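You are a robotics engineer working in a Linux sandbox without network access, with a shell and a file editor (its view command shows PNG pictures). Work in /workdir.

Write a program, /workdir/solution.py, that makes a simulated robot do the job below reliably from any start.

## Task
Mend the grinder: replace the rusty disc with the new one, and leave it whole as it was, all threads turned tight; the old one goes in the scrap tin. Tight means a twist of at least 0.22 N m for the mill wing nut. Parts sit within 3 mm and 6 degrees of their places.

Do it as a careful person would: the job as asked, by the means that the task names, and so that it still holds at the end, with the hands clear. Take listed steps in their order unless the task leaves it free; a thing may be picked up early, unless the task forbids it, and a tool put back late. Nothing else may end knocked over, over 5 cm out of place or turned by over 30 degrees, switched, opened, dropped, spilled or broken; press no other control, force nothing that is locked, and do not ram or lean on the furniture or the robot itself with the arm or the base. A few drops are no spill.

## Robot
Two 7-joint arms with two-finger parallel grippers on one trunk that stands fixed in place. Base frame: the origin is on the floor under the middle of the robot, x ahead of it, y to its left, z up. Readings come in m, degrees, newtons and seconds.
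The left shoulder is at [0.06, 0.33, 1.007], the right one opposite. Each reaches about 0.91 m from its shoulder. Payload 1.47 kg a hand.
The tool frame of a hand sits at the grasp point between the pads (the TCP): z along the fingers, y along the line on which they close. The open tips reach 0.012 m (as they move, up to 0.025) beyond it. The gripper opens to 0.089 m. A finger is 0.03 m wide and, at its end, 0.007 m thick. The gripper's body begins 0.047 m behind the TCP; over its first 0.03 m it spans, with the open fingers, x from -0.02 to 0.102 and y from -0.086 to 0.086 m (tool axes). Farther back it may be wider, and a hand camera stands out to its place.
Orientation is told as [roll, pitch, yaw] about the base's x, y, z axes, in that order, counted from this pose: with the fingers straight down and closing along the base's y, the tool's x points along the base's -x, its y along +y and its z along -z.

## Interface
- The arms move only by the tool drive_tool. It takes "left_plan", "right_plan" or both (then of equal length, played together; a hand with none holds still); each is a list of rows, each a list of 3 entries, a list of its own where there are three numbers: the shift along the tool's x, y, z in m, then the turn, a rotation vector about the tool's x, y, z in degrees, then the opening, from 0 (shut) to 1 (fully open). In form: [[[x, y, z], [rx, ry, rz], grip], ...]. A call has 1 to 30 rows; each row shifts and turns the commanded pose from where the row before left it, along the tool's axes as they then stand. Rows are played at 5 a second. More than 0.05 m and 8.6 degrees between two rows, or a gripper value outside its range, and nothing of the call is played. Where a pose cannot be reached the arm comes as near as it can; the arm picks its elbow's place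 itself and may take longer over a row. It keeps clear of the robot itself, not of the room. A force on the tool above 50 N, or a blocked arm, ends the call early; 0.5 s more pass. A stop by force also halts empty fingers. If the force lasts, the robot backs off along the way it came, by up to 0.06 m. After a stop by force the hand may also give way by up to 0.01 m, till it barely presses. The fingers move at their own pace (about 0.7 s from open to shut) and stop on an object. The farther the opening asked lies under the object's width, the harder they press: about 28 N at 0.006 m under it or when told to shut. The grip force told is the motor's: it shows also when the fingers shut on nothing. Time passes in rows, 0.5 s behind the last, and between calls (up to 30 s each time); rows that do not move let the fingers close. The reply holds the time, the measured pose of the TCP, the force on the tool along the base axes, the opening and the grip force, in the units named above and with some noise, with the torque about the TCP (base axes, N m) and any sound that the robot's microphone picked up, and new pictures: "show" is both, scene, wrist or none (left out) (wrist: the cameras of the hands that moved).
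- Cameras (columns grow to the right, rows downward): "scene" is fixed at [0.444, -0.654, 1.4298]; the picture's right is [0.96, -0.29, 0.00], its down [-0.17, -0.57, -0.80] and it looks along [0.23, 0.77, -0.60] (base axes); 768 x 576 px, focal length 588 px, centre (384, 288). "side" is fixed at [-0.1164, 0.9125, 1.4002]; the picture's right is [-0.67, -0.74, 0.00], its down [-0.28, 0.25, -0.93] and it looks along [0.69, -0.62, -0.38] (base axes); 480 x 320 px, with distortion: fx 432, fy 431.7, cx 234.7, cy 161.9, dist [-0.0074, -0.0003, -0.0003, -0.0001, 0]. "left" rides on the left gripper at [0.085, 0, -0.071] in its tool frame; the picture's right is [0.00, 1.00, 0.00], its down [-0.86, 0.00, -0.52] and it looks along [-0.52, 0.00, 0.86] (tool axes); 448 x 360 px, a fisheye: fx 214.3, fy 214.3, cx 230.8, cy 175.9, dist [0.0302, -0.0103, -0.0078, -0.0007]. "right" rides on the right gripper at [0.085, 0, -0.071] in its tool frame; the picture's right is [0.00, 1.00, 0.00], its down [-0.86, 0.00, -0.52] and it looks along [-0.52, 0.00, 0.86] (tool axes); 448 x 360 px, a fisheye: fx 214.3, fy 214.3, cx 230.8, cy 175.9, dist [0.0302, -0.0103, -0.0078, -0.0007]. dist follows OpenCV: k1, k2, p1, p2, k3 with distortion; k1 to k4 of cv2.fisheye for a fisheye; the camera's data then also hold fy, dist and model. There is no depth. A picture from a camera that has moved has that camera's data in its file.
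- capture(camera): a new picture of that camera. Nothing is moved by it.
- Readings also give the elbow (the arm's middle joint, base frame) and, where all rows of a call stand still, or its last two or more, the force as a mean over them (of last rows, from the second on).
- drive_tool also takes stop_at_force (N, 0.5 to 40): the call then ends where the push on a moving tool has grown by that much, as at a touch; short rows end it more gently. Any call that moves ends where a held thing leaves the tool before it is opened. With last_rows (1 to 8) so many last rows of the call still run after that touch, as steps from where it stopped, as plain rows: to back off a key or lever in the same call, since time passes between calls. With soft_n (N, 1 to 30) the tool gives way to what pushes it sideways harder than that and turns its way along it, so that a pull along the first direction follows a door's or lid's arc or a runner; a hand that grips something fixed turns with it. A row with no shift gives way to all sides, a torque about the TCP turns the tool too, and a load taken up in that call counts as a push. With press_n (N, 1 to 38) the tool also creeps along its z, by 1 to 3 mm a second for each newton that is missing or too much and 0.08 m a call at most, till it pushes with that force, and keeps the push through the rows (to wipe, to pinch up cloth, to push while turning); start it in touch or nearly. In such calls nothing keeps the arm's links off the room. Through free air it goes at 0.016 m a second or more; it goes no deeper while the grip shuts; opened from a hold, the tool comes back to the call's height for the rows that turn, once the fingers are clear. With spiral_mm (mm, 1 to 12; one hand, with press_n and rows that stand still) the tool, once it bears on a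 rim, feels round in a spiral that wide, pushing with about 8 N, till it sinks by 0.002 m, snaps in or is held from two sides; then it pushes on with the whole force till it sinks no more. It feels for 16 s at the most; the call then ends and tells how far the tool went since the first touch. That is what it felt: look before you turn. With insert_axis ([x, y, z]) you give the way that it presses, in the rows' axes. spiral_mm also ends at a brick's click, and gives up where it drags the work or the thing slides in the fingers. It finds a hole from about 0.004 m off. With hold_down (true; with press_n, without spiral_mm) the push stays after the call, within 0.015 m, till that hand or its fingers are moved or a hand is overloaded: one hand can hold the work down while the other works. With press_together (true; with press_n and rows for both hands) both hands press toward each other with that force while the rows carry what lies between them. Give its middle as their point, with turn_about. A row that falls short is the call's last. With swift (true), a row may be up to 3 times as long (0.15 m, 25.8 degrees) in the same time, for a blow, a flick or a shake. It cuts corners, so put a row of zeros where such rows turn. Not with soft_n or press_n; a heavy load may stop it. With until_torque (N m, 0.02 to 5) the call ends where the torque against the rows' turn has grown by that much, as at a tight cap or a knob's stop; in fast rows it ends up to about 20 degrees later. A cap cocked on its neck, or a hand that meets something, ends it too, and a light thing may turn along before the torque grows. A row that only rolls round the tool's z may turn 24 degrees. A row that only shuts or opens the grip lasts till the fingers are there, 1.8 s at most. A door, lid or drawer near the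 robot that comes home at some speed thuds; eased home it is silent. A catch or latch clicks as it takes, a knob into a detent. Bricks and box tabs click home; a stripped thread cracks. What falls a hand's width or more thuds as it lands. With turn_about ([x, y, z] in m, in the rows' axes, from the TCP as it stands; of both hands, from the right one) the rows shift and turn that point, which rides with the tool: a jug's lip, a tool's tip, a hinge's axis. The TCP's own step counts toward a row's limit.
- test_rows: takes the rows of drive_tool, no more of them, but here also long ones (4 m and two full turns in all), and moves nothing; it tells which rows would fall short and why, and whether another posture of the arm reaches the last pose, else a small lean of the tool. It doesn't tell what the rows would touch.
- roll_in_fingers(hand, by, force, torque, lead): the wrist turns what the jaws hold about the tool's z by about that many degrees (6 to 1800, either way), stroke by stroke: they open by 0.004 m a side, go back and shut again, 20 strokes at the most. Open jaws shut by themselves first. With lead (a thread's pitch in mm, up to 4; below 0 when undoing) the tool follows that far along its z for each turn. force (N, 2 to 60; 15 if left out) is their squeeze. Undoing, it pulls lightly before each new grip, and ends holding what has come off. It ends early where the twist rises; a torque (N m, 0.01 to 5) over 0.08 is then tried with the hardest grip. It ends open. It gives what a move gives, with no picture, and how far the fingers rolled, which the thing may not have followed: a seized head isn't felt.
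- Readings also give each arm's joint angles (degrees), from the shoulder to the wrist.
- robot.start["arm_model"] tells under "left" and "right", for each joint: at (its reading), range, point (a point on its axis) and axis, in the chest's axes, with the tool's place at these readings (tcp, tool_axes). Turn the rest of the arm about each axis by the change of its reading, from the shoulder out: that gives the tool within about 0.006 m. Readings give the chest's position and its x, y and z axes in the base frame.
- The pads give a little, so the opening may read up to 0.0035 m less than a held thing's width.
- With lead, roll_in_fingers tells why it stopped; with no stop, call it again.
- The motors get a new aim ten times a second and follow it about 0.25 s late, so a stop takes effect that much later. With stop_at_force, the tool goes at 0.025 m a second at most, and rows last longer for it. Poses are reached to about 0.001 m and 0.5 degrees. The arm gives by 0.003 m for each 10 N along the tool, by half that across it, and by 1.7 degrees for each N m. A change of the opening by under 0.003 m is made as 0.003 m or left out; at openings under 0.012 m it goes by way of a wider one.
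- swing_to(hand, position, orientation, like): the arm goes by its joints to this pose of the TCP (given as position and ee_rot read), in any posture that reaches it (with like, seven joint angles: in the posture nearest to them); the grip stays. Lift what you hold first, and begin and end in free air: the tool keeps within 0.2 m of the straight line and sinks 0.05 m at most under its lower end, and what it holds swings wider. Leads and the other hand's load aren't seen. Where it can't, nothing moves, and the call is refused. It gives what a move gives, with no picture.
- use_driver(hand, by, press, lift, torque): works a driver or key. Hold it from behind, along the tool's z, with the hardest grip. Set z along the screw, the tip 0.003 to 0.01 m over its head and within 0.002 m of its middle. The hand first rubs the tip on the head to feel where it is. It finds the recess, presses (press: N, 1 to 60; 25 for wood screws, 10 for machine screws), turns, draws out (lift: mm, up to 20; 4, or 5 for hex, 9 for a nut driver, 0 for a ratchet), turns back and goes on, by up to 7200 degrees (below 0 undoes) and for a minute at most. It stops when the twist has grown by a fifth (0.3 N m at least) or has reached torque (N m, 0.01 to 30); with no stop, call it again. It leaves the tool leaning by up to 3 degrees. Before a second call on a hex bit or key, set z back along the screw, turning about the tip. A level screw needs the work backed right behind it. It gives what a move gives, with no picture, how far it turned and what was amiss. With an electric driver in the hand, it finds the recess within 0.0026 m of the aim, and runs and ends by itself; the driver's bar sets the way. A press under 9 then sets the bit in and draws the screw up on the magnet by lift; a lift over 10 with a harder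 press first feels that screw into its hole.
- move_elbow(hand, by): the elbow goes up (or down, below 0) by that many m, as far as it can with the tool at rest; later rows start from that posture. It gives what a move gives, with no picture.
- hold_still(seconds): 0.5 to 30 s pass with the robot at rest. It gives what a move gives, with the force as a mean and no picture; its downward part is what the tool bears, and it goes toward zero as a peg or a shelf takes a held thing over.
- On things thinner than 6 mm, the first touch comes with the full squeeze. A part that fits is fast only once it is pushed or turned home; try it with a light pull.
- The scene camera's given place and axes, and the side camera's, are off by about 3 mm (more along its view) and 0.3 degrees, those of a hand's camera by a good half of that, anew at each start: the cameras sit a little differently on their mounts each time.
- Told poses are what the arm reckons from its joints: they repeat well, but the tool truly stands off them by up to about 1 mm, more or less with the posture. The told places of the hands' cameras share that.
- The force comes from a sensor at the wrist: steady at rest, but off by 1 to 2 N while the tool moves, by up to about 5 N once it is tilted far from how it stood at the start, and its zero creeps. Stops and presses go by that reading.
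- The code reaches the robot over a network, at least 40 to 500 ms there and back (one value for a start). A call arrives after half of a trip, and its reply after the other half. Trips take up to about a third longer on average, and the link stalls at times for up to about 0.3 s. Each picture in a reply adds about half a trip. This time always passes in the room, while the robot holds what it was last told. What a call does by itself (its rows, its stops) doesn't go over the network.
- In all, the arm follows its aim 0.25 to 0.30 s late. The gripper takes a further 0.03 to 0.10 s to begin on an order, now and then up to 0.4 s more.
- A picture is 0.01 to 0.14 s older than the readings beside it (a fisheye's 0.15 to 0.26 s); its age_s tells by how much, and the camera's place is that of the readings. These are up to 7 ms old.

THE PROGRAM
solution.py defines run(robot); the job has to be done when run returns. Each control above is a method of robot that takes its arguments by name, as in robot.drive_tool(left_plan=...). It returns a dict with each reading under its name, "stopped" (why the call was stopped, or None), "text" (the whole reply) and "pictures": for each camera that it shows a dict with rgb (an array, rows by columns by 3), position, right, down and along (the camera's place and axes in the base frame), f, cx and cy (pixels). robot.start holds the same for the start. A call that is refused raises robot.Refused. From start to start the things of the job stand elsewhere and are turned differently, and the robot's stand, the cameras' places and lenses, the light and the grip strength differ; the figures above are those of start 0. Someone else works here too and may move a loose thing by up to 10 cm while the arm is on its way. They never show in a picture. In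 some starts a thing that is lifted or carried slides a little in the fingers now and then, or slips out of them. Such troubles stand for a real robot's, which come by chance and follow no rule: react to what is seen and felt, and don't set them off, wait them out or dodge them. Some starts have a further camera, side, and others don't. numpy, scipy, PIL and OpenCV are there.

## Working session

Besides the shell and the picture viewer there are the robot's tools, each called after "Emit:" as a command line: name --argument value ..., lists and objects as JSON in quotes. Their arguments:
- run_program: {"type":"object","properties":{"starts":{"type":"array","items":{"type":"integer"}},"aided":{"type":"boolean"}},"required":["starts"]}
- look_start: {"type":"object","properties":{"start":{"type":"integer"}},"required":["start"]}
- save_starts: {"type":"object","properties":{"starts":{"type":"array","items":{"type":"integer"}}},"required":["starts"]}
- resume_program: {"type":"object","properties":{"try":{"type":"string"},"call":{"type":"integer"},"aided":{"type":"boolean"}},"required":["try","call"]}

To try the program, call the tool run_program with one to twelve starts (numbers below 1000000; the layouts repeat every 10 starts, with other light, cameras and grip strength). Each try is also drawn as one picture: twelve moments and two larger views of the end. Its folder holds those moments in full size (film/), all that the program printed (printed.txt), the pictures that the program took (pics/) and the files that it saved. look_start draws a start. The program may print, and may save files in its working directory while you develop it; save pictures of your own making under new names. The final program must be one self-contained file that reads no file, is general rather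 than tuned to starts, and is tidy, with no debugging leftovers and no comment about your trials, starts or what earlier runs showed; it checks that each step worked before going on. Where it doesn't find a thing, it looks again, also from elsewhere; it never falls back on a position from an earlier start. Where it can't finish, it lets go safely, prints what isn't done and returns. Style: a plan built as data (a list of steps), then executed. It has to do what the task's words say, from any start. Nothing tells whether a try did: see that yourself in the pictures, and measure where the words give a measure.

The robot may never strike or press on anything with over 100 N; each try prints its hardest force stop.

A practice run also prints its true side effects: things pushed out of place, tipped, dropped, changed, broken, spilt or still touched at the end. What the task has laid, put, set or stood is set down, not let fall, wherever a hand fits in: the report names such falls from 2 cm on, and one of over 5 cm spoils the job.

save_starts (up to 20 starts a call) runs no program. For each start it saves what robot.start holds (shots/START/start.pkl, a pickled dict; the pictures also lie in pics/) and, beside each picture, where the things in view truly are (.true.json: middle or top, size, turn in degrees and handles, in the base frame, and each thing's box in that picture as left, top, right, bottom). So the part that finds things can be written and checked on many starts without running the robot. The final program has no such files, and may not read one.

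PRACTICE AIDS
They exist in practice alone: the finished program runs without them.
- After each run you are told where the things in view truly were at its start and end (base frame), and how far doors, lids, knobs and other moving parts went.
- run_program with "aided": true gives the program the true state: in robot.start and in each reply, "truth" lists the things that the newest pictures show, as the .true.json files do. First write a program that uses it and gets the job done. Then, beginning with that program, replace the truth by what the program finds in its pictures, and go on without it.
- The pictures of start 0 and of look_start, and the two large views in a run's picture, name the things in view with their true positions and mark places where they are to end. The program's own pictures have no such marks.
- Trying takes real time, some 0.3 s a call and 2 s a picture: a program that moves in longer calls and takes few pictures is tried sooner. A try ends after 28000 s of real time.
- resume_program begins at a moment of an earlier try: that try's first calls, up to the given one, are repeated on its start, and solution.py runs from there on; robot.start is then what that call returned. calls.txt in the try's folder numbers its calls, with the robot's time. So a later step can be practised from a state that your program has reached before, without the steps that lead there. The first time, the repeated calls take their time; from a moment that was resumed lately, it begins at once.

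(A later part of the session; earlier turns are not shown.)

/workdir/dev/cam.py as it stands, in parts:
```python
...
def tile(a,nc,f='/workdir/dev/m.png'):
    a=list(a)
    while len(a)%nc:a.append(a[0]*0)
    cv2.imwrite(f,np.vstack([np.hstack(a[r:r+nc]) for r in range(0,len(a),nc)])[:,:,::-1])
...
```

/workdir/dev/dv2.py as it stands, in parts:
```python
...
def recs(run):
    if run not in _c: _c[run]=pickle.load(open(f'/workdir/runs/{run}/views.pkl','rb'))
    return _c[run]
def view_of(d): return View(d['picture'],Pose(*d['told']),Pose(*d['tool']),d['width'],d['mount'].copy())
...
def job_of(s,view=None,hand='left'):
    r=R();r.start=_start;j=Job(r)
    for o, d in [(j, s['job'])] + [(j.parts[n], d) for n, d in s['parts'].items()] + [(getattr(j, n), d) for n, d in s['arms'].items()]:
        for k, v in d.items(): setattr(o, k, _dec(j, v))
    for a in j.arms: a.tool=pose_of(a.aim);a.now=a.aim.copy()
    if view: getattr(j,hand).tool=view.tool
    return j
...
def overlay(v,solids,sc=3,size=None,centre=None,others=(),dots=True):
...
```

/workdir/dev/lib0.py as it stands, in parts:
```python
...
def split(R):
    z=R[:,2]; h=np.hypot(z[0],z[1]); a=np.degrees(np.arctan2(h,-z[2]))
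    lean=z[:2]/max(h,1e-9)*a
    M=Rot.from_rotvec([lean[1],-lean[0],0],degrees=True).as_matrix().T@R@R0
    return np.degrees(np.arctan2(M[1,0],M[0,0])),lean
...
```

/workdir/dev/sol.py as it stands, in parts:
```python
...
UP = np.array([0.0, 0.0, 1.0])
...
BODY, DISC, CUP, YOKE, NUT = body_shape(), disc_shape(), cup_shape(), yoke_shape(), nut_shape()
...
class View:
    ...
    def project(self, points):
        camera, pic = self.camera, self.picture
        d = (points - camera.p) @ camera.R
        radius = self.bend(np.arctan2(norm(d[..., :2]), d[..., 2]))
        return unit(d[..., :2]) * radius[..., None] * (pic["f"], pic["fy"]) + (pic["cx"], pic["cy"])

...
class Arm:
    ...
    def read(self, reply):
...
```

```bash
cd /workdir/dev; sed -n 900,980p src/e.py; cat hooks.py; cat x_drop2.py; cat res.py; cat lg3.py; ls ../ | head -50; ls ../runs 2>/dev/null | tail -5
```

```text
        arm.go(arm.drawn_in(raised(goal, 0.03)))
        if not arm.feel(raised(goal, -0.008), 2.5) or arm.now[2] > goal[2] + 0.008:
            raise Setback("the rusty disc didn't meet the tin's floor")
        self.let_go(arm)
        view = arm.look()
        self.sight_tin(view)
        if not self.sight_loose(view, disc):
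            self.find_part(disc)
        if not self.in_tin(disc.pose.p, 0.04):
            raise Setback("the rusty disc doesn't lie in the tin")
        self.scrapped = True

    def stand_clear(self):
        for arm in self.arms:
            self.rest(arm)

    # ------------------------------------------------------------ after a setback

    def recover(self):
        """Empty jaws open and draw back, and a lost part is looked for; a part that is held stays held."""
        for arm in self.arms:
            if self.grinder and arm.aim[0] > 0.45 and not arm.load:
                self.let_go(arm)
            if abs(arm.joints[0]) > 150:
                self.rest(arm)
                arm.unwind()
        for part in self.parts.values():
            if part.lost:
                self.find_part(part)

    def give_up(self):
        """Set down what is held and take the hands clear, as far as that goes."""
        for arm in self.arms:
            with suppress(Setback, arm.robot.Refused):
                if arm.load:
                    self.set_down(arm, arm.aim)
                elif arm.aim[0] > 0.45:
                    self.let_go(arm)
            with suppress(Setback, arm.robot.Refused):
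                self.rest(arm)


PLAN = [
    ("find the grinder, the new disc and the scrap tin", Job.survey),
    ("measure the grinder", Job.measure),
    ("bring the grinder within reach", Job.draw_near),
    ("choose places for the parts", Job.keep_spots),
    ("take off the first wing nut", Job.take_off, "first wing nut"),
    ("take off the second wing nut", Job.take_off, "second wing nut"),
    ("take off the yoke", Job.take_off, "yoke"),
    ("take off the thrust cup", Job.take_off, "thrust cup"),
    ("take off the rusty disc", Job.take_off_old_disc),
    ("put on the new disc", Job.put_on, "new disc"),
    ("put on the thrust cup", Job.put_on, "thrust cup"),
    ("put on the yoke", Job.put_on, "yoke"),
    ("screw the first wing nut tight", Job.screw_on, "first wing nut"),
    ("screw the second wing nut tight", Job.screw_on, "second wing nut"),
    ("put the rusty disc in the scrap tin", Job.scrap),
    ("slide the grinder back to its place", Job.put_back),
    ("take the hands clear", Job.stand_clear),
]
ATTEMPTS = 5


def run(robot):
    job = Job(robot)
    for index, (words, step, *arguments) in enumerate(PLAN):
        for attempt in range(ATTEMPTS):
            try:
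                if attempt:
                    job.recover()
                step(job, *arguments)
                break
            except (Setback, robot.Refused) as setback:
                print(f"{words}: {setback}")
        else:
            job.give_up()
            print("Not done: " + "; ".join(entry[0] for entry in PLAN[index:]))
            return
    print("The grinder is mended and the rusty disc lies in the scrap tin.")


# ---- dev hooks
import pickle as _pk, sys as _sys, time as _tm, traceback as _tb
np.set_printoptions(suppress=True, linewidth=250, precision=2)
_LOG = open('log.txt', 'w'); _V = []; _S = dict(n=0, t=0, job=None, truth=None)
def _log(*a): print(*a, file=_LOG, flush=True)
def _f(v, k=1, d=1): return '[' + ' '.join(f'{x*k:.{d}f}' for x in np.ravel(v)) + ']'
def _P(p): return 'None' if p is None else f'{_f(p.p,1000)} y{p.yaw:.1f} t{p.tilt:.1f}'
def _who(k=2):
    f = _sys._getframe(k); o = []
    while f and len(o) < 3:
        if not f.f_code.co_name.startswith(('_', '<')): o.append(f.f_code.co_name)
        f = f.f_back
    return '<'.join(o)
class _Robot:
    def __init__(s, r): s.r = r; s.start = r.start; s.Refused = r.Refused
    def __getattr__(s, n):
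        def _call(**k):
            _S['n'] += 1; r = getattr(s.r, n)(**k)
            if r.get('truth'): _S['truth'] = r['truth']
            if 't' in r: _S['t'] = r['t']
            if n == 'drive_tool':
                a = _S['job'].left if 'left_plan' in k else _S['job'].right; h = a.hand; aim = a.aim.copy(); a.read(r); e = a.now - aim
                snd = [l[:100] for l in r['text'].split('\n') if any(w in l for w in ('sound', 'heard', 'spiral', 'short'))]
                _log(f"{_S['n']} {r['t']:.0f}s {h[0]} {_who()} n{len(k[h+'_plan'])} {_f(a.now[:3],1000)} y{a.now[3]:.0f} e{_f(e[:3],1000)}{_f(e[3:])} F{_f(a.force)} T{a.twist:.2f} w{a.width*1000:.1f} j{a.joints[0]:.0f}", (r['stopped'] or '')[:150], *snd, *([f"lean{_f(a.now[4:],1,0)} J{_f(r[h+'_joint angles'],1,0)}"] if norm(a.now[4:]) > 40 else []))
            return r
        return _call
_look = Arm.look
def _look2(s):
    v = _look(s); j = _S['job']; v.k = len(_V)
    _V.append(dict(picture={k: x for k, x in v.picture.items()}, told=(v.told.p, v.told.R), tool=(v.tool.p, v.tool.R), width=s.width, mount=s.mount.copy(), who=_who(), n=_S['n'], hand=s.hand, truth=_S['truth'], fits=[],
                   state=_pk.loads(_pk.dumps(_state(j)))))
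    _log(f"{_S['n']} LOOK {v.k} {_who()}")
    return v
Arm.look = _look2
_fit = fit
def fit(views, shapes, pose, *a, **k):
    p, sh = _fit(views, shapes, pose, *a, **k)
    name = {BODY: 'B', DISC: 'D', CUP: 'C', YOKE: 'Y', NUT: 'N', TIN: 'T', LYING_NUT: 'L', UPTURNED_NUT: 'U'}.get(shapes[0][0], '?'); tt = ''
    key = dict(B='fixed grinding', D='disc', C='cup', Y='yoke', N='nut', L='nut', U='nut').get(name, '##'); h = dict(B=.0745, D=.0105, C=.008, Y=.017, N=.011, L=.011, U=.011).get(name, 0)
    c = [t for t in (_S['truth'] or []) if key in t['name'] and 'centre' in t]
    if c:
        q = p.put([0, 0, h]); t = min(c, key=lambda t: norm(q - t['centre'])); tt = f"ERR {_f(q - t['centre'],1000)} y{wrap(p.yaw - t['yaw'], dict(B=360, D=60, C=1e-3).get(name, 180)):.1f} t{t.get('tilt')}"
    _log(f"    fit {_who()} {name} {_P(p)} share {sh:.2f} moved {_f(p.p - pose.p,1000)}", tt)
    for v in views:
        if hasattr(v, 'k'): _V[v.k]['fits'].append((name, len(shapes), p.p, p.R, sh, _who()))
    return p, sh
def _wrapstep(k, words, f):
    def _step(job, *a):
        _log(f"=== {words} (t={_S['t']:.0f}, call {_S['n']})"); ok = False
        try: f(job, *a); ok = True
        except Exception as e:
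            _log('!!!', type(e).__name__, e); raise
        finally:
            _pk.dump(_V, open('views.pkl', 'wb'))
            _pk.dump(dict(_state(job), step=k + ok, ok=ok), open(f"state_{_S['n']}.pkl", 'wb'))
    return _step
def _enc(v): return ('Pose', v.p, v.R) if isinstance(v, Pose) else ('Part', v.name) if isinstance(v, Part) else v
def _dec(j, v): return (Pose(v[1], v[2]) if v[0] == 'Pose' else j.parts[v[1]]) if isinstance(v, tuple) and v and isinstance(v[0], str) else v
def _state(j):
    return dict(job={k: _enc(getattr(j, k)) for k in ('grinder', 'home', 'tin', 'board', 'scrapped')},
                parts={n: {k: _enc(getattr(p, k)) for k in ('mounted', 'pose', 'seat', 'rise', 'lost', 'spot')} for n, p in j.parts.items()},
                arms={a.hand: {k: _enc(getattr(a, k)) for k in ('mount', 'aim', 'opening', 'load', 'held', 'tool_in_camera')} for a in j.arms})
def _restore(j, s):
    for o, d in [(j, s['job'])] + [(j.parts[n], d) for n, d in s['parts'].items()] + [(getattr(j, n), d) for n, d in s['arms'].items()]:
        for k, v in d.items(): setattr(o, k, _dec(j, v))
PLAN = [(w, _wrapstep(k, w, f), *a) for k, (w, f, *a) in enumerate(PLAN)]
_RESUME = None
_init = Job.__init__
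def _init2(s, robot):
    if _RESUME:
        robot.start = dict(robot.start); z = np.eye(3)
        robot.start['pictures'] = {h: dict(position=z[0], right=z[0], down=z[1], along=z[2]) for h in ('left', 'right')}
    _init(s, robot); _S['job'] = s
    if _RESUME:
        _restore(s, _RESUME)
        if not _RESUME['ok']:
            try: s.recover()
            except Setback as e: _log('!!! recover', e)
Job.__init__ = _init2
_recover = Job.recover
def _recover2(s):
    _log('--- recover')
    try: _recover(s)
    except Exception as e:
        _log('!!! recover', type(e).__name__, e); raise
    finally: _pk.dump(_V, open('views.pkl', 'wb'))
Job.recover = _recover2
_run = run
def run(robot):
    t0 = _tm.time()
    try: _run(_Robot(robot))
    except Exception: _log(_tb.format_exc()); raise
    finally: _pk.dump(_V, open('views.pkl', 'wb')); _log('mount', _S['job'].left.mount, 'real', round(_tm.time() - t0), 'sim', _S['t'])

# ---- drop test: open the fingers during some carries, then let the real recovery work
_rng = None; _done = set(); _ALT = None; _P_DROP = dict(nut=.3, yoke=.35, cup=.35, disc=.45)
_travel = Job.travel
def _travel2(s, arm, goal):
    global _rng, _ALT
    if _rng is None:
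        _rng = np.random.default_rng(int(abs(s.left.tool_in_camera.p[0] * 1e9 + s.left.aim[:3].sum() * 1e7)) % 2**31 + 7); _ALT = False; _log('ALT', _ALT)
    part = arm.load
    key = part and (part.name, 'insert' in _who(2))
    if not part or key in _done: return _travel(s, arm, goal)
    _done.add(key)
    if _rng.random() > _P_DROP[part.name.split()[-1]]: return _travel(s, arm, goal)
    real = arm.robot; k = int(_rng.integers(1, 10)); w = min(1, (arm.width + .012) / FULL_OPENING)
    class _R:
        def drive_tool(_, **kw):
            rows = kw[arm.hand + '_plan']; rows = rows[:k + 3]; n = len(rows)
            for r in rows[min(k, n - 1):]: r[2] = w
            real.drive_tool(**{arm.hand + '_plan': rows})
            r = real.drive_tool(**{arm.hand + '_plan': [[[0, 0, 0], [0, 0, 0], 0]]}); r['stopped'] = 'test drop'
            return r
    arm.robot = _R()
    try: _travel(s, arm, goal)
    finally:
        arm.robot = real; real.capture(camera='scene'); name = part.name.replace('first ', '').replace('second ', '')
        _log('DROP', part.name, key[1], 'row', k, 'grinder', _P(s.grinder), [(t['centre'], t['yaw'], t.get('tilt')) for t in _S['truth'] if name in t['name']])
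Job.travel = _travel2
_grips = Part.grips.fget
Part.grips = property(lambda p: _grips(p)[::-1] if _ALT and not p.mounted and not p.fallen else _grips(p))
# res.py RUN:CALL[:NSTEPS] ... [-e "stmts on s"]
import sys,pickle
args=sys.argv[1:];stm=[]
if '-e' in args: i=args.index('-e');stm=args[i+1:];args=args[:i]
S=[]
for a in args:
    run,call,*n=a.split(':');s=pickle.load(open(f'/workdir/runs/{run}/state_{call}.pkl','rb'));s['n']=int(n[0]) if n else 99
    for kv in stm: exec(kv)
    S.append(s);print(run,s['step'],s['ok'])
open('/workdir/dev/x_res.py','w').write(f"""
_STATES = _pk.loads({pickle.dumps(S)!r})
_run3 = run
def run(robot):
    global _RESUME, PLAN
    _RESUME = min(_STATES, key=lambda s: sum(norm(s['arms'][h]['aim'][:3] - robot.start[h + '_position']) for h in ('left', 'right')))
    PLAN = PLAN[_RESUME['step']:][:_RESUME['n']]
    _run3(robot)
""")
# lg3.py RUN pattern nth before after [minshare]
import sys,re
run,pat,n,b,a=sys.argv[1:6];ms=float(sys.argv[6]) if len(sys.argv)>6 else .66
L=open(f'/workdir/runs/{run}/log.txt').read().split('\n')
def keep(x):
    if x.startswith('    fit'): return 'sight_grinder' not in x and (float(re.search(r'share (\S+)',x)[1])>ms or 'fit_one' not in x)
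    return not ('jaws<' in x and 'take' not in x) and not x.startswith(('--- rec','===')) and 'go<let_go' not in x
L=[x for x in L if keep(x)];I=[i for i,x in enumerate(L) if re.search(pat,x)];i=I[int(n)-1];last=None
for x in L[max(0,i-int(b)):i+int(a)+1]:
    x=re.sub(r' moved \[.*?\]|play<|fit_one<|fit_loose<| T-?0.0\d|<find_part|<recover|<pick|<take_off|    fit','',x)
    x=re.sub(r' e\[(\S?\d\.\d ?){3}\]\[(\S?[0-2]\.\d ?){3}\]','',x);x=re.sub(r'stopped in row (\d+) \(\w+ hand\): (.{22}).*',r'STOP\1 \2',x)
    print(x[:175])
__pycache__
dev
pics
runs
shots
solution.py
start0
033_start135
033_start136
033_start137
033_start138
033_start139
```

```bash
cd /workdir/dev; cat ../runs/033_start137/printed.txt; python lg3.py 033_start137 '!!!' 2 25 25; grep -n "DROP\|!!!" ../runs/033_start137/log.txt
```

```text
take off the rusty disc: the rusty disc slipped out of the fingers
screw the first wing nut tight: the first wing nut slipped out of the fingers
put the rusty disc in the scrap tin: the right arm fell short of its aim
put the rusty disc in the scrap tin: the right arm fell short of its aim
put the rusty disc in the scrap tin: the right arm fell short of its aim
put the rusty disc in the scrap tin: the right arm fell short of its aim
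put the rusty disc in the scrap tin: the right arm fell short of its aim
Not done: put the rusty disc in the scrap tin; slide the grinder back to its place; take the hands clear
236 LOOK 27 confirm_seated<put_on<run
237 447s l go<travel n18 [700.5 518.0 787.5] y196 F[-0.1 -0.1 0.1] w40.8 j-14 
238 LOOK 28 reach_for<insert
 sight_loose Y [699.0 518.2 730.0] y-163.3 t0.0 share 0.74 ERR [-2.0 -0.8 0.0] y-0.3 t0
239 449s l go<reach_for n2 [699.8 518.0 781.7] y196 F[-0.1 -0.1 0.2] w40.8 j-14 
240 450s l feel<reach_for n7 [699.5 518.5 755.8] y196 F[-0.4 -0.1 0.2] w40.8 j-14 
241 452s l jaws<take n1 [699.6 518.2 755.9] y197 F[-0.4 -0.1 2.3] w24.0 j-14 
242 452s l feel<take n2 [699.4 518.4 760.2] y197 F[-0.1 0.0 -1.6] w24.0 j-14 
243 456s l go<travel n14 [722.5 308.7 908.9] y248 F[-0.3 0.0 -1.7] w24.0 j8 
244 LOOK 29 insert<put_on<run
 measure<sight_held Y [721.8 308.5 882.0] y-112.7 t0.4 share 0.90 ERR [-1.0 -1.4 -1.0] y0.3 t0
245 457s l go<insert n2 [722.1 308.2 903.5] y248 F[-0.1 -0.1 -1.3] w24.0 j9 
246 460s l feel<insert n9 [721.2 308.5 874.6] y248 F[-0.1 -0.3 0.3] w24.0 j8 STOP9 the force on the tool 
249 LOOK 30 confirm_seated<put_on<run
 sight_mounted<sight_part Y [721.0 308.6 847.2] y-112.2 t0.0 share 0.93 ERR [-1.0 -1.4 -0.8] y-0.2 t0
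250 467s l go<travel n18 [641.4 568.5 789.7] y263 F[0.1 0.0 0.2] w34.4 j-10 
251 LOOK 31 reach_for<insert
 sight_loose N [640.6 569.1 730.0] y-96.6 t0.0 share 0.83 ERR [-0.4 -0.9 0.0] y0.4 t0
252 471s l go<reach_for n2 [640.4 569.4 782.2] y263 F[0.1 -0.1 0.2] w34.4 j-10 
253 473s l feel<reach_for n7 [640.4 569.6 757.1] y263 F[-0.1 -0.3 0.0] w34.4 j-11 
254 474s l jaws<take n1 [640.5 569.6 757.2] y263 F[-0.2 -0.4 0.3] w16.8 j-11 
255 475s l feel<take n2 [640.5 569.4 761.8] y263 F[0.0 -0.1 -0.2] w16.8 j-10 
256 478s l drive_tool<go n10 [716.5 428.0 924.6] y252 e[-29.8 57.8 13.4][4.7 -0.3 0.2] F[-0.2 0.3 0.1] w28.8 j-1  heard: thud
257 479s l drive_tool<go n1 [716.6 427.4 924.5] y252 e[-29.7 57.2 13.3][4.6 -0.3 0.1] F[0.0 -0.2 0.2] w0.0 j-1 
DROP first wing nut True row 7 grinder [721.1 308.7 730.0] y-112.3 t0.0 [([0.68, 0.496, 0.741], 77.0, 0), ([0.671, 0.441, 0.741], 101.0, 0)]
!!! Setback the first wing nut slipped out of the fingers
261 483s l go<travel n8 [716.4 427.5 924.2] y188 F[-0.3 -0.3 0.2] w18.0 j-7 
262 LOOK 32 search
 sight_loose N [679.6 495.6 730.0] y-101.8 t0.0 share 0.88 ERR [-0.4 -0.4 0.0] y1.2 t0
 sight_loose L [686.6 494.0 743.6] y-104.6 t123.0 share 0.71 ERR [-2.4 0.4 -3.4] y-1.6 t0
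263 494s l go<travel n17 [679.3 495.2 788.5] y258 F[-0.3 -0.3 -0.1] w34.8 j-5 
264 LOOK 33 reach_for<insert
 sight_loose N [679.0 496.4 730.0] y-102.5 t0.0 share 0.85 ERR [-1.0 0.4 0.0] y0.5 t0
265 499s l go<reach_for n2 [679.0 496.3 781.7] y258 F[-0.1 -0.1 0.3] w34.8 j-5 
266 501s l feel<reach_for n7 [678.8 496.1 756.7] y258 F[-0.1 -0.3 0.2] w34.8 j-5 
267 502s l jaws<take n1 [678.8 496.1 756.6] y258 F[0.0 -0.2 0.2] w16.8 j-5 
268 503s l feel<take n2 [678.8 496.1 762.0] y258 F[-0.1 -0.2 0.0] w16.8 j-5 
269 506s l go<travel n12 [746.1 369.0 910.7] y248 F[-0.2 -0.1 -0.3] w16.8 j2 
270 LOOK 34 insert<screw_on<run
 measure<sight_held N [745.6 368.7 884.5] y-112.0 t0.0 share 0.87 ERR [-0.4 -0.3 0.5] y0.0 t0
271 507s l go<insert n2 [745.4 369.8 902.4] y248 F[0.0 -0.2 -0.1] w16.8 j2 
272 508s l feel<insert n4 [744.6 369.3 898.7] y248 F[0.1 0.0 0.6] w16.8 j2 STOP3 the force on the tool 
273 515s l insert<screw_on n3 [745.6 369.9 890.2] y248 F[0.5 0.0 0.9] w16.8 j2 STOP3 it sank and bears agai
276 518s l go<travel n2 [745.4 369.7 922.7] y248 F[-0.2 -0.4 0.1] w34.8 j2 
277 LOOK 35 reach_for<screw_on<run
 sight_mounted<sight_part N [744.9 369.5 863.7] y64.0 t0.0 share 0.95 ERR [-1.1 -0.5 -0.3] y0.0 t0
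278 519s l go<reach_for n2 [744.3 369.5 915.7] y244 F[0.0 -0.2 0.2] w34.8 j2 
279 521s l feel<reach_for n7 [744.1 369.3 890.5] y244 F[-0.1 -0.1 0.3] w34.8 j2 
281 524s l stroke<screw_on n8 [745.6 371.3 889.8] y64 F[1.6 2.0 0.1] w16.8 j-13 
283 528s l go<stroke n10 [744.4 369.6 889.8] y244 F[0.1 -0.2 0.3] w50.0 j2 
285 532s l stroke<screw_on n9 [745.7 371.0 889.3] y64 F[1.1 1.9 0.3] w16.8 j-13 
248:DROP rusty disc False row 5 grinder [720.1 308.9 730.0] y-112.6 t0.0 [([0.659, 0.157, 0.74], 69.0, 180)]
249:!!! Setback the rusty disc slipped out of the fingers
409:DROP first wing nut True row 7 grinder [721.1 308.7 730.0] y-112.3 t0.0 [([0.68, 0.496, 0.741], 77.0, 0), ([0.671, 0.441, 0.741], 101.0, 0)]
410:!!! Setback the first wing nut slipped out of the fingers
633:!!! Setback the right arm fell short of its aim
642:!!! Setback the right arm fell short of its aim
651:!!! Setback the right arm fell short of its aim
660:!!! Setback the right arm fell short of its aim
669:!!! Setback the right arm fell short of its aim
```

```bash
cd /workdir/dev; cat ../runs/033_start138/printed.txt; grep -n "DROP\|!!!\|force" ../runs/033_start138/log.txt | cut -c1-260 | head -30
```

```text
take off the second wing nut: the second wing nut slipped out of the fingers
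put on the new disc: the new disc slipped out of the fingers
put on the yoke: the yoke slipped out of the fingers
The grinder is mended and the rusty disc lies in the scrap tin.
53:11 33s l play<feel<measure n14 [725.0 138.8 906.8] y264 e[-0.4 0.1 11.5][-0.0 0.0 0.0] F[-0.1 -0.2 0.8] T0.00 w0.0 j34 stopped in row 8 (left hand): the force on the tool changed by as much as was asked; the commanded pose now lies on the row's line, as far
119:69 136s l play<feel<lifts_off n5 [714.7 211.3 890.6] y267 e[-0.2 0.3 -3.9][-0.3 0.2 -0.1] F[0.3 -0.4 0.1] T0.04 w16.0 j39 stopped in row 3 (left hand): the force on the tool changed by as much as was asked; the commanded pose now lies on the row's line, as
124:74 144s l play<feel<lifts_off n5 [714.9 212.0 891.0] y267 e[-0.0 1.0 -4.1][0.4 -0.1 -0.1] F[2.8 1.9 0.2] T0.01 w16.0 j38 stopped in row 3 (left hand): the force on the tool changed by as much as was asked; the commanded pose now lies on the row's line, as 
129:79 154s l play<feel<lifts_off n5 [714.5 211.5 894.1] y268 e[-0.3 0.2 -1.6][0.2 0.1 0.2] F[1.1 0.9 0.3] T0.00 w16.0 j38 stopped in row 5 (left hand): the force on the tool changed by as much as was asked; the commanded pose now lies on the row's line, as fa
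130:80 155s l play<feel<lifts_off n5 [714.5 211.5 894.1] y267 e[0.0 0.0 -4.0][-0.5 0.0 -0.0] F[0.6 1.0 -0.1] T0.00 w16.0 j38 stopped in row 3 (left hand): the force on the tool changed by as much as was asked; the commanded pose now lies on the row's line, as 
141:90 176s l play<feel<set_down n8 [609.9 393.5 757.5] y176 e[0.1 -0.0 7.9][-0.0 -0.0 -0.1] F[0.4 0.0 -0.2] T0.01 w16.0 j27 stopped in row 8 (left hand): the force on the tool changed by as much as was asked; the commanded pose now lies on the row's line, as 
202:140 276s l play<feel<lifts_off n5 [703.6 78.5 891.2] y266 e[0.2 -0.6 -3.3][0.1 -0.0 -0.2] F[0.0 -1.6 -0.6] T0.04 w16.0 j41 stopped in row 4 (left hand): the force on the tool changed by as much as was asked; the commanded pose now lies on the row's line, a
207:145 286s l play<feel<lifts_off n5 [703.6 78.2 891.0] y267 e[0.5 -0.7 -4.1][0.4 -0.2 0.0] F[0.4 -2.1 -0.7] T0.02 w16.0 j40 stopped in row 4 (left hand): the force on the tool changed by as much as was asked; the commanded pose now lies on the row's line, as
212:150 295s l play<feel<lifts_off n5 [702.8 79.0 893.3] y267 e[-0.4 0.4 -2.4][-0.1 -0.1 -0.1] F[0.2 -1.5 -0.5] T0.00 w16.0 j40 stopped in row 4 (left hand): the force on the tool changed by as much as was asked; the commanded pose now lies on the row's line, 
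213:151 297s l play<feel<lifts_off n5 [702.9 78.9 896.5] y267 e[0.1 -0.1 -0.8][0.0 0.1 -0.0] F[0.2 -1.4 -0.4] T0.00 w16.0 j40 stopped in row 5 (left hand): the force on the tool changed by as much as was asked; the commanded pose now lies on the row's line, as
218:DROP second wing nut False row 9 grinder [709.2 144.1 730.6] y-95.0 t0.0 [([0.609, 0.393, 0.741], 156.0, 0), ([0.713, 0.258, 0.738], -3.0, 123)]
219:!!! Setback the second wing nut slipped out of the fingers
269:175 344s l play<jaws<take n1 [714.7 257.2 757.6] y178 e[0.4 -0.2 1.7][-0.0 0.1 -0.3] F[0.6 -0.4 2.2] T0.01 w20.4 j22 stopped in row 1 (left hand): the force on the tool passed its limit at 50 N (the readings are from after the stop); the commanded pose is 
273:179 354s l play<feel<set_down n8 [691.6 265.0 757.5] y234 e[-0.2 -0.1 7.9][-0.2 -0.1 -0.0] F[0.6 -0.3 -0.3] T0.01 w20.4 j30 stopped in row 8 (left hand): the force on the tool changed by as much as was asked; the commanded pose now lies on the row's line, 
301:191 384s l play<feel<set_down n8 [670.1 207.6 760.9] y169 e[-0.2 -0.1 9.4][0.4 0.1 0.2] F[0.7 -0.3 -0.3] T0.04 w36.4 j-14 stopped in row 7 (left hand): the force on the tool changed by as much as was asked; the commanded pose now lies on the row's line, as
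331:204 411s l play<feel<set_down n8 [681.0 255.1 759.3] y233 e[-0.0 -0.4 7.7][-0.2 0.2 0.0] F[0.2 -0.4 -0.7] T0.01 w16.8 j31 stopped in row 8 (left hand): the force on the tool changed by as much as was asked; the commanded pose now lies on the row's line, as
369:227 452s l play<feel<set_down n8 [618.3 267.5 756.1] y264 e[0.4 -0.2 7.5][0.3 -0.1 -0.3] F[0.1 -0.6 -2.1] T0.01 w24.1 j45 stopped in row 8 (left hand): the force on the tool changed by as much as was asked; the commanded pose now lies on the row's line, as
388:240 473s l play<feel<set_down n8 [687.4 323.6 757.8] y180 e[0.5 -0.7 8.3][-0.1 -0.1 -0.0] F[0.6 -0.7 -0.5] T0.01 w25.2 j24 stopped in row 8 (left hand): the force on the tool changed by as much as was asked; the commanded pose now lies on the row's line, a
408:253 497s l play<feel<set_down n8 [747.7 215.3 767.2] y230 e[-0.1 0.0 7.8][-0.1 -0.1 0.1] F[-0.1 -0.7 -3.0] T0.00 w28.0 j27 stopped in row 8 (left hand): the force on the tool changed by as much as was asked; the commanded pose now lies on the row's line, a
449:DROP new disc True row 7 grinder [687.1 85.5 730.6] y-95.6 t0.0 [([0.621, -0.073, 0.74], 177.0, 0)]
450:!!! Setback the new disc slipped out of the fingers
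516:284 588s l play<feel<insert n9 [688.1 84.9 872.6] y175 e[0.1 0.4 29.4][0.2 0.0 0.0] F[-0.4 -0.2 -3.2] T0.00 w28.0 j31 stopped in row 3 (left hand): the force on the tool changed by as much as was asked; the commanded pose now lies on the row's line, as far
538:298 613s l play<feel<insert n4 [688.4 85.0 860.2] y174 e[-0.1 0.1 6.6][-0.0 0.1 0.1] F[-0.3 0.0 -1.5] T0.01 w26.0 j30 stopped in row 4 (left hand): the force on the tool changed by as much as was asked; the commanded pose now lies on the row's line, as far
555:DROP yoke True row 1 grinder [686.7 84.7 730.6] y-95.6 t0.0 [([0.62, 0.266, 0.747], 85.0, 0)]
556:!!! Setback the yoke slipped out of the fingers
580:324 652s l play<feel<insert n9 [687.4 87.2 897.0] y264 e[-0.5 -0.2 26.1][-0.0 0.1 0.0] F[-0.3 -1.2 -2.4] T-0.01 w24.1 j33 stopped in row 4 (left hand): the force on the tool changed by as much as was asked; the commanded pose now lies on the row's line, as
607:338 696s l play<feel<insert n5 [688.8 153.3 898.6] y266 e[-1.0 0.3 10.9][0.2 0.1 0.1] F[-0.2 -0.6 -0.9] T0.01 w16.8 j25 stopped in row 3 (left hand): the force on the tool changed by as much as was asked; the commanded pose now lies on the row's line, as f
707:423 859s l play<feel<insert n5 [682.1 25.3 900.1] y267 e[0.7 0.1 12.1][0.1 -0.1 -0.1] F[0.0 -1.2 -0.7] T0.00 w16.8 j31 stopped in row 4 (left hand): the force on the tool changed by as much as was asked; the commanded pose now lies on the row's line, as fa
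794:503 1007s l play<feel<set_down n8 [634.5 -50.1 767.6] y56 e[0.9 0.0 8.0][-0.0 -0.1 0.0] F[0.0 -1.5 -3.0] T-0.01 w28.0 j23 stopped in row 8 (left hand): the force on the tool changed by as much as was asked; the commanded pose now lies on the row's line, as
812:517 1037s r play<feel<scrap n10 [728.0 -169.9 771.7] y-167 e[0.2 0.2 8.2][0.2 0.1 -0.1] F[0.2 0.4 -2.6] T0.02 w28.0 j-12 stopped in row 10 (right hand): the force on the tool changed by as much as was asked; the commanded pose now lies on the row's line, a
```

```bash
cd /workdir/dev; sed -n 248,300p ../runs/033_start137/log.txt | grep -v "^    fit.*share 0.[0-5]" | cut -c1-220; echo ......;  sed -n 620,645p ../runs/033_start137/log.txt | cut -c1-300
```

```text
DROP rusty disc False row 5 grinder [720.1 308.9 730.0] y-112.6 t0.0 [([0.659, 0.157, 0.74], 69.0, 180)]
!!! Setback the rusty disc slipped out of the fingers
--- recover
193 339s l play<jaws<let_go n1 [643.7 129.8 924.9] y158 e[0.1 0.0 0.0][0.0 0.0 0.0] F[-0.1 0.1 0.1] T0.00 w18.0 j14 
194 340s l play<go<let_go n2 [643.6 129.7 957.4] y158 e[0.0 -0.1 0.5][0.0 0.1 -0.0] F[0.1 0.0 -0.1] T0.00 w18.0 j14 
195 341s l play<go<travel n3 [643.0 130.1 924.5] y161 e[-0.5 0.1 -0.5][0.0 -0.3 -0.4] F[0.1 0.0 0.1] T-0.01 w18.0 j14 
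196 LOOK 19 search<find_part<recover
    fit fit_one<sight_grinder<sight_part B [719.8 308.4 730.0] y-112.7 t0.0 share 0.78 moved [-0.3 -0.4 0.0] ERR [-2.2 -1.6 0.5] y-0.7 t0
    fit fit_one<fit_loose<sight_loose D [657.4 156.4 751.0] y76.6 t180.0 share 0.99 moved [-0.0 0.8 0.0] ERR [-1.6 -0.6 0.5] y7.6 t180
=== take off the rusty disc (t=341, call 196)
197 350s l play<go<travel n15 [657.7 156.2 784.9] y122 e[0.3 -0.2 -0.1][0.0 0.1 0.1] F[-0.1 0.1 0.2] T-0.01 w88.8 j8 
198 LOOK 20 reach_for<pick<take_off_old_disc
    fit fit_one<fit_loose<sight_loose D [657.7 156.0 751.0] y-171.4 t180.0 share 0.95 moved [0.2 -0.4 0.0] ERR [-1.3 -1.0 0.5] y-0.4 t180
199 352s l play<go<reach_for n3 [671.7 123.0 778.3] y114 e[0.0 -0.9 0.3][0.2 0.0 -0.1] F[-0.4 0.0 0.1] T-0.01 w88.8 j10 
200 354s l play<feel<reach_for n7 [671.0 124.2 752.6] y114 e[-0.7 0.3 -0.4][0.2 0.0 -0.1] F[0.1 0.0 0.3] T0.00 w88.8 j10 
201 356s l play<feel<reach_for n9 [657.1 156.9 752.6] y114 e[-0.6 0.9 -0.4][0.2 0.0 -0.1] F[0.0 0.1 0.0] T-0.01 w88.8 j7 
202 357s l play<jaws<take n1 [657.3 156.9 752.7] y114 e[-0.4 0.9 -0.3][0.2 0.2 -0.0] F[-0.4 0.1 0.2] T0.00 w84.8 j7 
203 358s l play<feel<take n2 [656.7 156.3 756.8] y114 e[-1.0 0.3 -1.2][0.2 0.1 -0.1] F[-0.1 0.1 -2.7] T0.00 w84.8 j6 
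204 364s l play<go<travel n22 [629.1 98.3 777.4] y218 e[0.1 0.4 -0.4][-0.1 -0.0 -0.1] F[-0.3 0.0 -2.8] T-0.01 w84.8 j23 
205 364s l play<go<set_down n2 [628.9 98.1 774.5] y218 e[-0.1 0.2 -0.3][-0.1 -0.0 -0.1] F[-0.1 0.1 -2.6] T0.00 w84.8 j23 
206 367s l play<feel<set_down n8 [628.5 98.2 752.6] y218 e[-0.5 0.3 7.8][-0.1 -0.1 -0.1] F[-0.1 0.0 -2.0] T0.00 w84.8 j23 stopped in row 8 (left hand): the force on the tool changed by as much as was asked; the commanded
207 368s l play<jaws<let_go n1 [628.6 98.2 752.8] y218 e[0.1 0.0 0.2][0.0 0.0 0.0] F[-0.1 0.1 0.0] T0.00 w88.8 j23 
208 369s l play<go<let_go n2 [628.4 98.4 785.0] y218 e[-0.1 0.2 0.4][0.0 0.1 -0.1] F[-0.2 -0.1 0.0] T-0.01 w88.8 j23 
209 LOOK 21 set_down<take_off_old_disc<run
    fit fit_one<fit_loose<sight_loose D [628.3 97.0 751.0] y-7.0 t180.0 share 0.81 moved [0.6 -0.2 0.0] ERR [-0.7 -1.0 0.5] y0.0 t180
=== put on the new disc (t=369, call 209)
210 372s l play<go<travel n9 [612.4 -11.2 800.9] y177 e[0.4 -0.8 -0.3][-0.0 0.0 0.2] F[0.1 0.1 0.1] T-0.01 w46.4 j27 
211 LOOK 22 reach_for<pick<insert
    fit fit_one<fit_loose<sight_loose D [611.7 -11.0 730.0] y-153.3 t0.0 share 0.76 moved [-0.3 -0.6 0.0] ERR [-0.3 0.0 0.5] y-0.3 t0
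    fit fit_one<fit_loose<sight_loose D [611.2 -11.1 731.5] y-92.7 t3.1 share 0.72 moved [-2.6 0.9 -4.6] ERR [-1.3 -0.1 2.0] y0.3 t0
......
421 756s l play<twist_at_rest<tighten n2 [695.7 247.8 882.6] y205 e[0.2 0.0 -0.4][1.0 0.0 -0.1] F[0.6 -0.1 0.2] T0.33 w16.4 j10 
422 757s l play<jaws<let_go n1 [695.7 247.8 882.6] y204 e[0.2 0.0 -0.4][0.5 0.0 -0.1] F[-0.1 -0.1 0.1] T-0.02 w34.0 j10 
423 758s l play<go<let_go n2 [695.5 247.5 915.7] y204 e[-0.0 -0.3 0.7][0.5 0.0 -0.1] F[-0.1 -0.2 0.1] T-0.01 w34.4 j10 
424 LOOK 40 confirm_seated<screw_on<run
    fit fit_one<sight_grinder<sight_part B [719.4 308.4 730.0] y-111.9 t0.0 share 0.86 moved [0.8 -0.4 0.0] ERR [-1.6 -0.6 0.5] y0.1 t0
    fit fit_one<sight_mounted<sight_part N [694.8 247.3 855.4] y46.3 t0.0 share 0.81 moved [-0.0 0.1 -0.6] ERR [-1.2 -0.7 -0.6] y-0.7 t0
=== put the rusty disc in the scrap tin (t=758, call 424)
425 762s l play<go<travel n14 [380.3 379.7 1059.5] y204 e[0.3 -0.3 -0.5][0.3 0.0 -0.1] F[0.1 -0.2 0.1] T-0.03 w34.4 j3 
426 767s r play<go<travel n26 [627.8 97.8 786.6] y-142 e[-0.5 0.8 1.6][0.2 -0.1 0.3] F[-0.6 0.1 0.4] T0.02 w88.8 j32 
427 LOOK 41 reach_for<pick<scrap
    fit fit_one<fit_loose<sight_loose D [626.5 89.4 730.1] y-5.1 t0.0 share 0.18 moved [-0.3 -0.1 0.1] ERR [-2.5 -8.6 0.6] y1.9 t180
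    fit fit_one<fit_loose<sight_loose D [631.0 100.0 749.0] y54.5 t180.0 share 1.00 moved [-0.3 -1.5 -2.0] ERR [2.0 2.0 -1.5] y1.5 t180
428 769s r play<go<reach_for n3 [637.9 106.4 783.4] y-141 e[-20.2 -15.9 5.4][-0.8 0.1 -0.0] F[-0.7 0.1 0.2] T0.02 w88.8 j36  right hand out of reach, approached as far as the arm can: row 1 (row 1: the arm is stretched; short
!!! Setback the right arm fell short of its aim
--- recover
429 770s r play<go<let_go n2 [630.0 101.6 816.4] y-141 e[-0.5 0.8 1.0][0.0 0.0 0.0] F[-0.5 -0.1 0.7] T0.01 w88.8 j34 
=== put the rusty disc in the scrap tin (t=770, call 429)
430 771s r play<go<travel n3 [630.8 100.2 785.1] y-141 e[-0.2 0.2 0.1][-0.3 0.2 0.0] F[-0.7 0.0 0.4] T0.02 w88.8 j34 
431 LOOK 42 reach_for<pick<scrap
    fit fit_one<fit_loose<sight_loose D [626.9 89.3 730.1] y57.2 t0.0 share 0.17 moved [0.4 1.3 0.1] ERR [-2.1 -8.7 0.6] y4.2 t180
    fit fit_one<fit_loose<sight_loose D [631.1 100.0 749.1] y-126.0 t180.0 share 1.00 moved [-1.5 -0.1 -1.9] ERR [2.1 2.0 -1.4] y1.0 t180
432 773s r play<go<reach_for n3 [638.2 107.0 782.2] y-141 e[-20.1 -15.0 4.2][0.2 0.1 -0.0] F[-0.5 0.5 0.0] T0.01 w88.8 j36  right hand out of reach, approached as far as the arm can: row 1 (row 1: the arm is stretched; short
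!!! Setback the right arm fell short of its aim
--- recover
433 774s r play<go<let_go n2 [631.0 100.4 814.9] y-141 e[0.6 -0.7 0.7][-0.0 0.1 0.1] F[-0.7 0.3 1.1] T0.00 w88.8 j36 
=== put the rusty disc in the scrap tin (t=774, call 433)
```

```bash
cd /workdir/dev; sed -n 255,275p ../runs/033_start138/log.txt | cut -c1-330
```

```text
170 LOOK 12 slide_grinder<slide_away_from<make_room
    fit fit_one<sight_grinder<slide_grinder B [710.2 75.7 730.6] y-95.7 t0.0 share 0.91 moved [0.3 -0.4 0.0] ERR [0.2 -0.3 1.1] y0.3 t0
171 337s l play<go<travel n21 [713.1 257.8 787.9] y176 e[-0.9 -0.3 0.0][-0.1 -0.3 0.1] F[0.2 -0.8 -0.7] T0.01 w39.5 j23 
172 LOOK 13 reach_for<pick<take_off
    fit fit_one<fit_loose<sight_loose N [712.8 260.5 730.6] y-2.6 t0.0 share 0.43 moved [-0.8 -0.2 0.0] ERR [-0.2 2.5 3.6] y0.4 t123
    fit fit_one<fit_loose<sight_loose L [711.8 251.2 739.2] y-159.8 t90.0 share 0.42 moved [1.1 0.9 0.0] ERR [-5.0 3.6 1.2] y23.2 t123
    fit fit_one<fit_loose<sight_loose L [715.7 263.9 739.2] y-1.8 t90.0 share 0.42 moved [-1.7 -0.1 0.0] ERR [2.4 -5.1 1.2] y1.2 t123
    fit fit_one<fit_loose<sight_loose L [714.0 263.7 739.2] y7.0 t90.0 share 0.46 moved [-1.5 -0.3 0.0] ERR [2.4 -5.3 1.2] y10.0 t123
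    fit fit_one<fit_loose<sight_loose L [717.4 264.0 739.2] y3.8 t90.0 share 0.45 moved [0.4 0.1 0.0] ERR [5.1 -4.9 1.2] y6.8 t123
    fit fit_one<fit_loose<sight_loose L [721.0 263.7 739.2] y1.5 t90.0 share 0.39 moved [2.4 -0.3 0.0] ERR [8.3 -5.3 1.2] y4.5 t123
    fit fit_one<fit_loose<sight_loose L [714.6 266.4 744.2] y-2.1 t123.0 share 0.84 moved [0.4 -0.2 0.0] ERR [1.2 -0.8 0.2] y0.9 t123
    fit fit_one<fit_loose<sight_loose U [716.3 255.1 752.2] y158.9 t180.0 share 0.36 moved [1.1 0.4 0.0] ERR [3.3 -2.9 3.2] y-18.1 t123
173 341s l play<go<reach_for n2 [714.1 257.8 780.4] y178 e[-0.2 0.4 -0.5][-0.0 -0.2 0.1] F[0.0 -0.7 -0.5] T0.00 w39.5 j23 
174 343s l play<feel<reach_for n7 [714.1 257.1 755.9] y178 e[-0.2 -0.3 0.0][-0.0 0.1 -0.2] F[0.0 -0.4 -0.4] T0.01 w39.5 j22 
175 344s l play<jaws<take n1 [714.7 257.2 757.6] y178 e[0.4 -0.2 1.7][-0.0 0.1 -0.3] F[0.6 -0.4 2.2] T0.01 w20.4 j22 stopped in row 1 (left hand): the force on the tool passed its limit at 50 N (the readings are from after the stop); the commanded pose is now the mea
176 345s l play<feel<take n2 [714.2 257.2 761.4] y178 e[-0.5 0.0 -1.2][0.0 0.0 0.1] F[0.3 -0.4 -1.0] T0.00 w20.4 j22 
177 351s l play<go<travel n22 [690.7 265.4 781.3] y234 e[-1.1 0.3 -1.3][-0.3 -0.2 0.1] F[0.2 -0.4 -0.5] T0.01 w20.4 j30 
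178 352s l play<go<set_down n2 [691.6 265.3 778.4] y234 e[-0.2 0.2 -1.2][-0.2 -0.2 0.0] F[-0.1 -0.4 -0.7] T0.01 w20.4 j30 
179 354s l play<feel<set_down n8 [691.6 265.0 757.5] y234 e[-0.2 -0.1 7.9][-0.2 -0.1 -0.0] F[0.6 -0.3 -0.3] T0.01 w20.4 j30 stopped in row 8 (left hand): the force on the tool changed by as much as was asked; the commanded pose now lies on the row's line, as far along as th
180 355s l play<jaws<let_go n1 [691.6 265.0 757.4] y234 e[0.0 0.0 -0.1][0.0 0.0 0.0] F[0.5 -0.3 -0.4] T0.01 w38.1 j30 
181 356s l play<go<let_go n2 [690.9 265.1 790.3] y234 e[-0.7 0.1 0.8][0.3 0.2 0.1] F[0.4 -0.3 -0.5] T0.01 w38.1 j30 
```

```bash
cd /workdir/dev; for s in 131 134 135 136 139; do echo "== $s"; cat ../runs/033_start$s/printed.txt | cut -c1-150 | uniq -c; grep -n "DROP" ../runs/033_start$s/log.txt | cut -c1-200; done; cat dv2.py
```

```text
== 131
      1 take off the yoke: the yoke slipped out of the fingers
      4 take off the yoke: the fingers met something beside the rusty disc
      1 Not done: take off the yoke; take off the thrust cup; take off the rusty disc; put on the new disc; put on the thrust cup; put on the yoke; screw the 
201:DROP yoke False row 7 grinder [728.0 263.9 730.6] y-85.2 t0.0 [([0.722, 0.301, 0.828], 6.0, 81)]
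== 134
      1 take off the yoke: the yoke slipped out of the fingers
      1 take off the thrust cup: the thrust cup slipped out of the fingers
      1 take off the rusty disc: the rusty disc slipped out of the fingers
      4 take off the rusty disc: the grinder has nothing on it to pull it by
      1 Not done: take off the rusty disc; put on the new disc; put on the thrust cup; put on the yoke; screw the first wing nut tight; screw the second wing 
261:DROP yoke False row 7 grinder [716.6 193.4 731.1] y-113.5 t0.0 [([0.717, 0.289, 0.747], -176.0, 0)]
308:DROP thrust cup False row 1 grinder [716.4 193.1 731.1] y-113.3 t0.0 [([0.716, 0.194, 0.838], -116.0, 0)]
348:DROP rusty disc False row 3 grinder [716.4 193.0 731.1] y-113.4 t0.0 [([0.718, 0.188, 0.84], -121.0, 29)]
== 135
      1 take off the first wing nut: the first wing nut slipped out of the fingers
      1 take off the thrust cup: the thrust cup slipped out of the fingers
      2 put on the new disc: the new disc slipped out of the fingers
      3 put on the new disc: the grinder has nothing on it to pull it by
      1 Not done: put on the new disc; put on the thrust cup; put on the yoke; screw the first wing nut tight; screw the second wing nut tight; put the rusty 
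101:DROP first wing nut False row 1 grinder [732.7 391.1 731.3] y-76.1 t0.0 [([0.717, 0.456, 0.875], 82.0, 0), ([0.749, 0.328, 0.867], -76.0, 0)]
248:DROP thrust cup False row 8 grinder [733.4 391.2 731.3] y-76.2 t0.0 [([0.699, 0.512, 0.738], -26.0, 0)]
341:DROP new disc True row 9 grinder [733.3 390.3 731.3] y-76.3 t0.0 [([0.665, 0.291, 0.74], -138.0, 0)]
== 136
      1 take off the rusty disc: the rusty disc slipped out of the fingers
      4 take off the rusty disc: the grinder has nothing on it to pull it by
      1 Not done: take off the rusty disc; put on the new disc; put on the thrust cup; put on the yoke; screw the first wing nut tight; screw the second wing 
240:DROP rusty disc False row 4 grinder [719.4 231.7 730.1] y-111.5 t0.0 [([0.695, 0.17, 0.859], -134.0, 0)]
== 139
      1 take off the first wing nut: the first wing nut slipped out of the fingers
      1 take off the yoke: the yoke slipped out of the fingers
      1 take off the yoke: the yoke is nowhere to be seen
      3 take off the yoke: the grinder has nothing on it to pull it by
      1 Not done: take off the yoke; take off the thrust cup; take off the rusty disc; put on the new disc; put on the thrust cup; put on the yoke; screw the 
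342:DROP yoke False row 4 grinder [718.1 291.2 730.8] y-67.4 t0.0 [([0.72, 0.29, 0.863], 10.0, 0)]
from sol import *
import pickle,sys
from cam import tile,gam
np.set_printoptions(suppress=True,linewidth=200,precision=2)
SH=dict(B=BODY,D=DISC,C=CUP,Y=YOKE,N=NUT,T=TIN,L=LYING_NUT,U=UPTURNED_NUT)
_c={}
def recs(run):
    if run not in _c: _c[run]=pickle.load(open(f'/workdir/runs/{run}/views.pkl','rb'))
    return _c[run]
def view_of(d): return View(d['picture'],Pose(*d['told']),Pose(*d['tool']),d['width'],d['mount'].copy())
def _dec(j, v): return (Pose(v[1], v[2]) if v[0] == 'Pose' else j.parts[v[1]]) if isinstance(v, tuple) and v and isinstance(v[0], str) else v
class R: Refused=Exception
_start=pickle.load(open('/workdir/shots/0/start.pkl','rb'))
def job_of(s,view=None,hand='left'):
    r=R();r.start=_start;j=Job(r)
    for o, d in [(j, s['job'])] + [(j.parts[n], d) for n, d in s['parts'].items()] + [(getattr(j, n), d) for n, d in s['arms'].items()]:
        for k, v in d.items(): setattr(o, k, _dec(j, v))
    for a in j.arms: a.tool=pose_of(a.aim);a.now=a.aim.copy()
    if view: getattr(j,hand).tool=view.tool
    return j
def scene(run,k):
    d=recs(run)[k];v=view_of(d);return d,v,job_of(d['state'],v,d['hand'])
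def overlay(v,solids,sc=3,size=None,centre=None,others=(),dots=True):
    im=cv2.resize(gam(v.picture['rgb'],.75),None,fx=sc,fy=sc,interpolation=cv2.INTER_CUBIC)
    for k,(s,at) in enumerate(solids if dots else []):
        i,n=v.edges(s,at,[*solids[:k],*solids[k+1:],*others])
        if not len(i): continue
        px=v.project(at.put(s.edges[i,:3]));g,st=v.nearest_edge(px,n,2);ok=(norm(g-px)<1)&(st>5)
        for q,o in zip(px,ok): cv2.circle(im,(int((q[0]+.5)*sc*4-2),int((q[1]+.5)*sc*4-2)),4,(0,255,0) if o else (255,0,255),-1,cv2.LINE_AA,2)
    if size:
        c=v.project(solids[0][1].put(solids[0][0].points)).mean(0) if centre is None else np.array(centre)
        im=cv2.getRectSubPix(im,(int(size[0]),int(size[1])),tuple(map(float,c*sc)))
    return im
def show(items,nc=3,sc=5,size=(400,400),fi=0,dots=True):
    ims=[]
    for run,k in items:
        d=recs(run)[k];v=view_of(d);f=d['fits'][fi]
        im=overlay(v,[(SH[f[0]],Pose(f[2],f[3]))],sc,size,dots=dots);cv2.putText(im,f'{run[-2:]}:{k} {f[4]:.2f}',(5,20),0,.6,(255,255,0),2);ims.append(im)
    tile(ims,nc)
```

```bash
cd /workdir/dev; cat > t37.py <<'E'
from dv2 import *
ims=[]
for s in (131,134,136,139):
    R_=recs(f'033_start{s}')
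    L=[(k,d['who']) for k,d in enumerate(R_)]
    print(s,[(k,w[:28]) for k,w in L[-22:]])
E
python t37.py
```

```text
131 [(21, 'search<find_part<recover'), (22, 'search<find_part<recover'), (23, 'sight<search<find_part'), (24, 'search<find_part<recover'), (25, 'search<find_part<recover'), (26, 'reach_for<slide_grinder<slid'), (27, 'search<find_part<recover'), (28, 'search<find_part<recover'), (29, 'search<find_part<recover'), (30, 'search<find_part<recover'), (31, 'sight<search<find_part'), (32, 'search<find_part<recover'), (33, 'search<find_part<recover'), (34, 'reach_for<slide_grinder<slid'), (35, 'search<find_part<recover'), (36, 'search<find_part<recover'), (37, 'search<find_part<recover'), (38, 'search<find_part<recover'), (39, 'sight<search<find_part'), (40, 'search<find_part<recover'), (41, 'search<find_part<recover'), (42, 'reach_for<slide_grinder<slid')]
134 [(24, 'search<find_part<recover'), (25, 'search<find_part<recover'), (26, 'search<find_part<recover'), (27, 'search<find_part<recover'), (28, 'search<find_part<recover'), (29, 'search<find_part<recover'), (30, 'search<find_part<recover'), (31, 'search<find_part<recover'), (32, 'search<find_part<recover'), (33, 'search<find_part<recover'), (34, 'search<find_part<recover'), (35, 'search<find_part<recover'), (36, 'search<find_part<recover'), (37, 'search<find_part<recover'), (38, 'search<find_part<recover'), (39, 'search<find_part<recover'), (40, 'search<find_part<recover'), (41, 'search<find_part<recover'), (42, 'search<find_part<recover'), (43, 'search<find_part<recover'), (44, 'search<find_part<recover'), (45, 'search<find_part<recover')]
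136 [(19, 'search<find_part<recover'), (20, 'search<find_part<recover'), (21, 'search<find_part<recover'), (22, 'search<find_part<recover'), (23, 'search<find_part<recover'), (24, 'search<find_part<recover'), (25, 'search<find_part<recover'), (26, 'search<find_part<recover'), (27, 'search<find_part<recover'), (28, 'search<find_part<recover'), (29, 'search<find_part<recover'), (30, 'search<find_part<recover'), (31, 'search<find_part<recover'), (32, 'search<find_part<recover'), (33, 'search<find_part<recover'), (34, 'search<find_part<recover'), (35, 'search<find_part<recover'), (36, 'search<find_part<recover'), (37, 'search<find_part<recover'), (38, 'search<find_part<recover'), (39, 'search<find_part<recover'), (40, 'search<find_part<recover')]
139 [(41, 'reach_for<slide_grinder<slid'), (42, 'search<find_grinder<find_par'), (43, 'search<find_part<reach_for'), (44, 'search<find_part<reach_for'), (45, 'search<find_part<reach_for'), (46, 'search<find_part<reach_for'), (47, 'search<find_part<reach_for'), (48, 'search<find_part<reach_for'), (49, 'search<find_part<recover'), (50, 'search<find_part<recover'), (51, 'search<find_part<recover'), (52, 'search<find_part<recover'), (53, 'search<find_part<recover'), (54, 'search<find_part<recover'), (55, 'sight<search<find_part'), (56, 'search<find_part<recover'), (57, 'search<find_part<recover'), (58, 'search<find_part<recover'), (59, 'search<find_part<recover'), (60, 'search<find_part<recover'), (61, 'search<find_part<recover'), (62, 'sight<search<find_part')]
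```

```bash
cd /workdir/dev; cat > t37.py <<'E'
from dv2 import *
ims=[]
for s in (131,134,136,139):
    R_=recs(f'033_start{s}')
    L=open(f'/workdir/runs/033_start{s}/log.txt').read().split('\n')
    i=max(k for k,x in enumerate(L) if x.startswith('DROP'))
    k0=next(int(x.split()[2]) for x in L[i:] if ' LOOK ' in x)
    print(s,k0)
    for k in (k0,k0+1,k0+2):
        d=R_[k];v=view_of(d);j=job_of(d['state'],v)
        c=v.project(j.grinder.p+.11*UP)
        im=overlay(v,[(BODY,j.grinder)],2,(440,330),centre=c,dots=False);ims.append(im)
tile(ims,3)
E
python t37.py
```

```text
131 11
134 22
136 17
139 21
```

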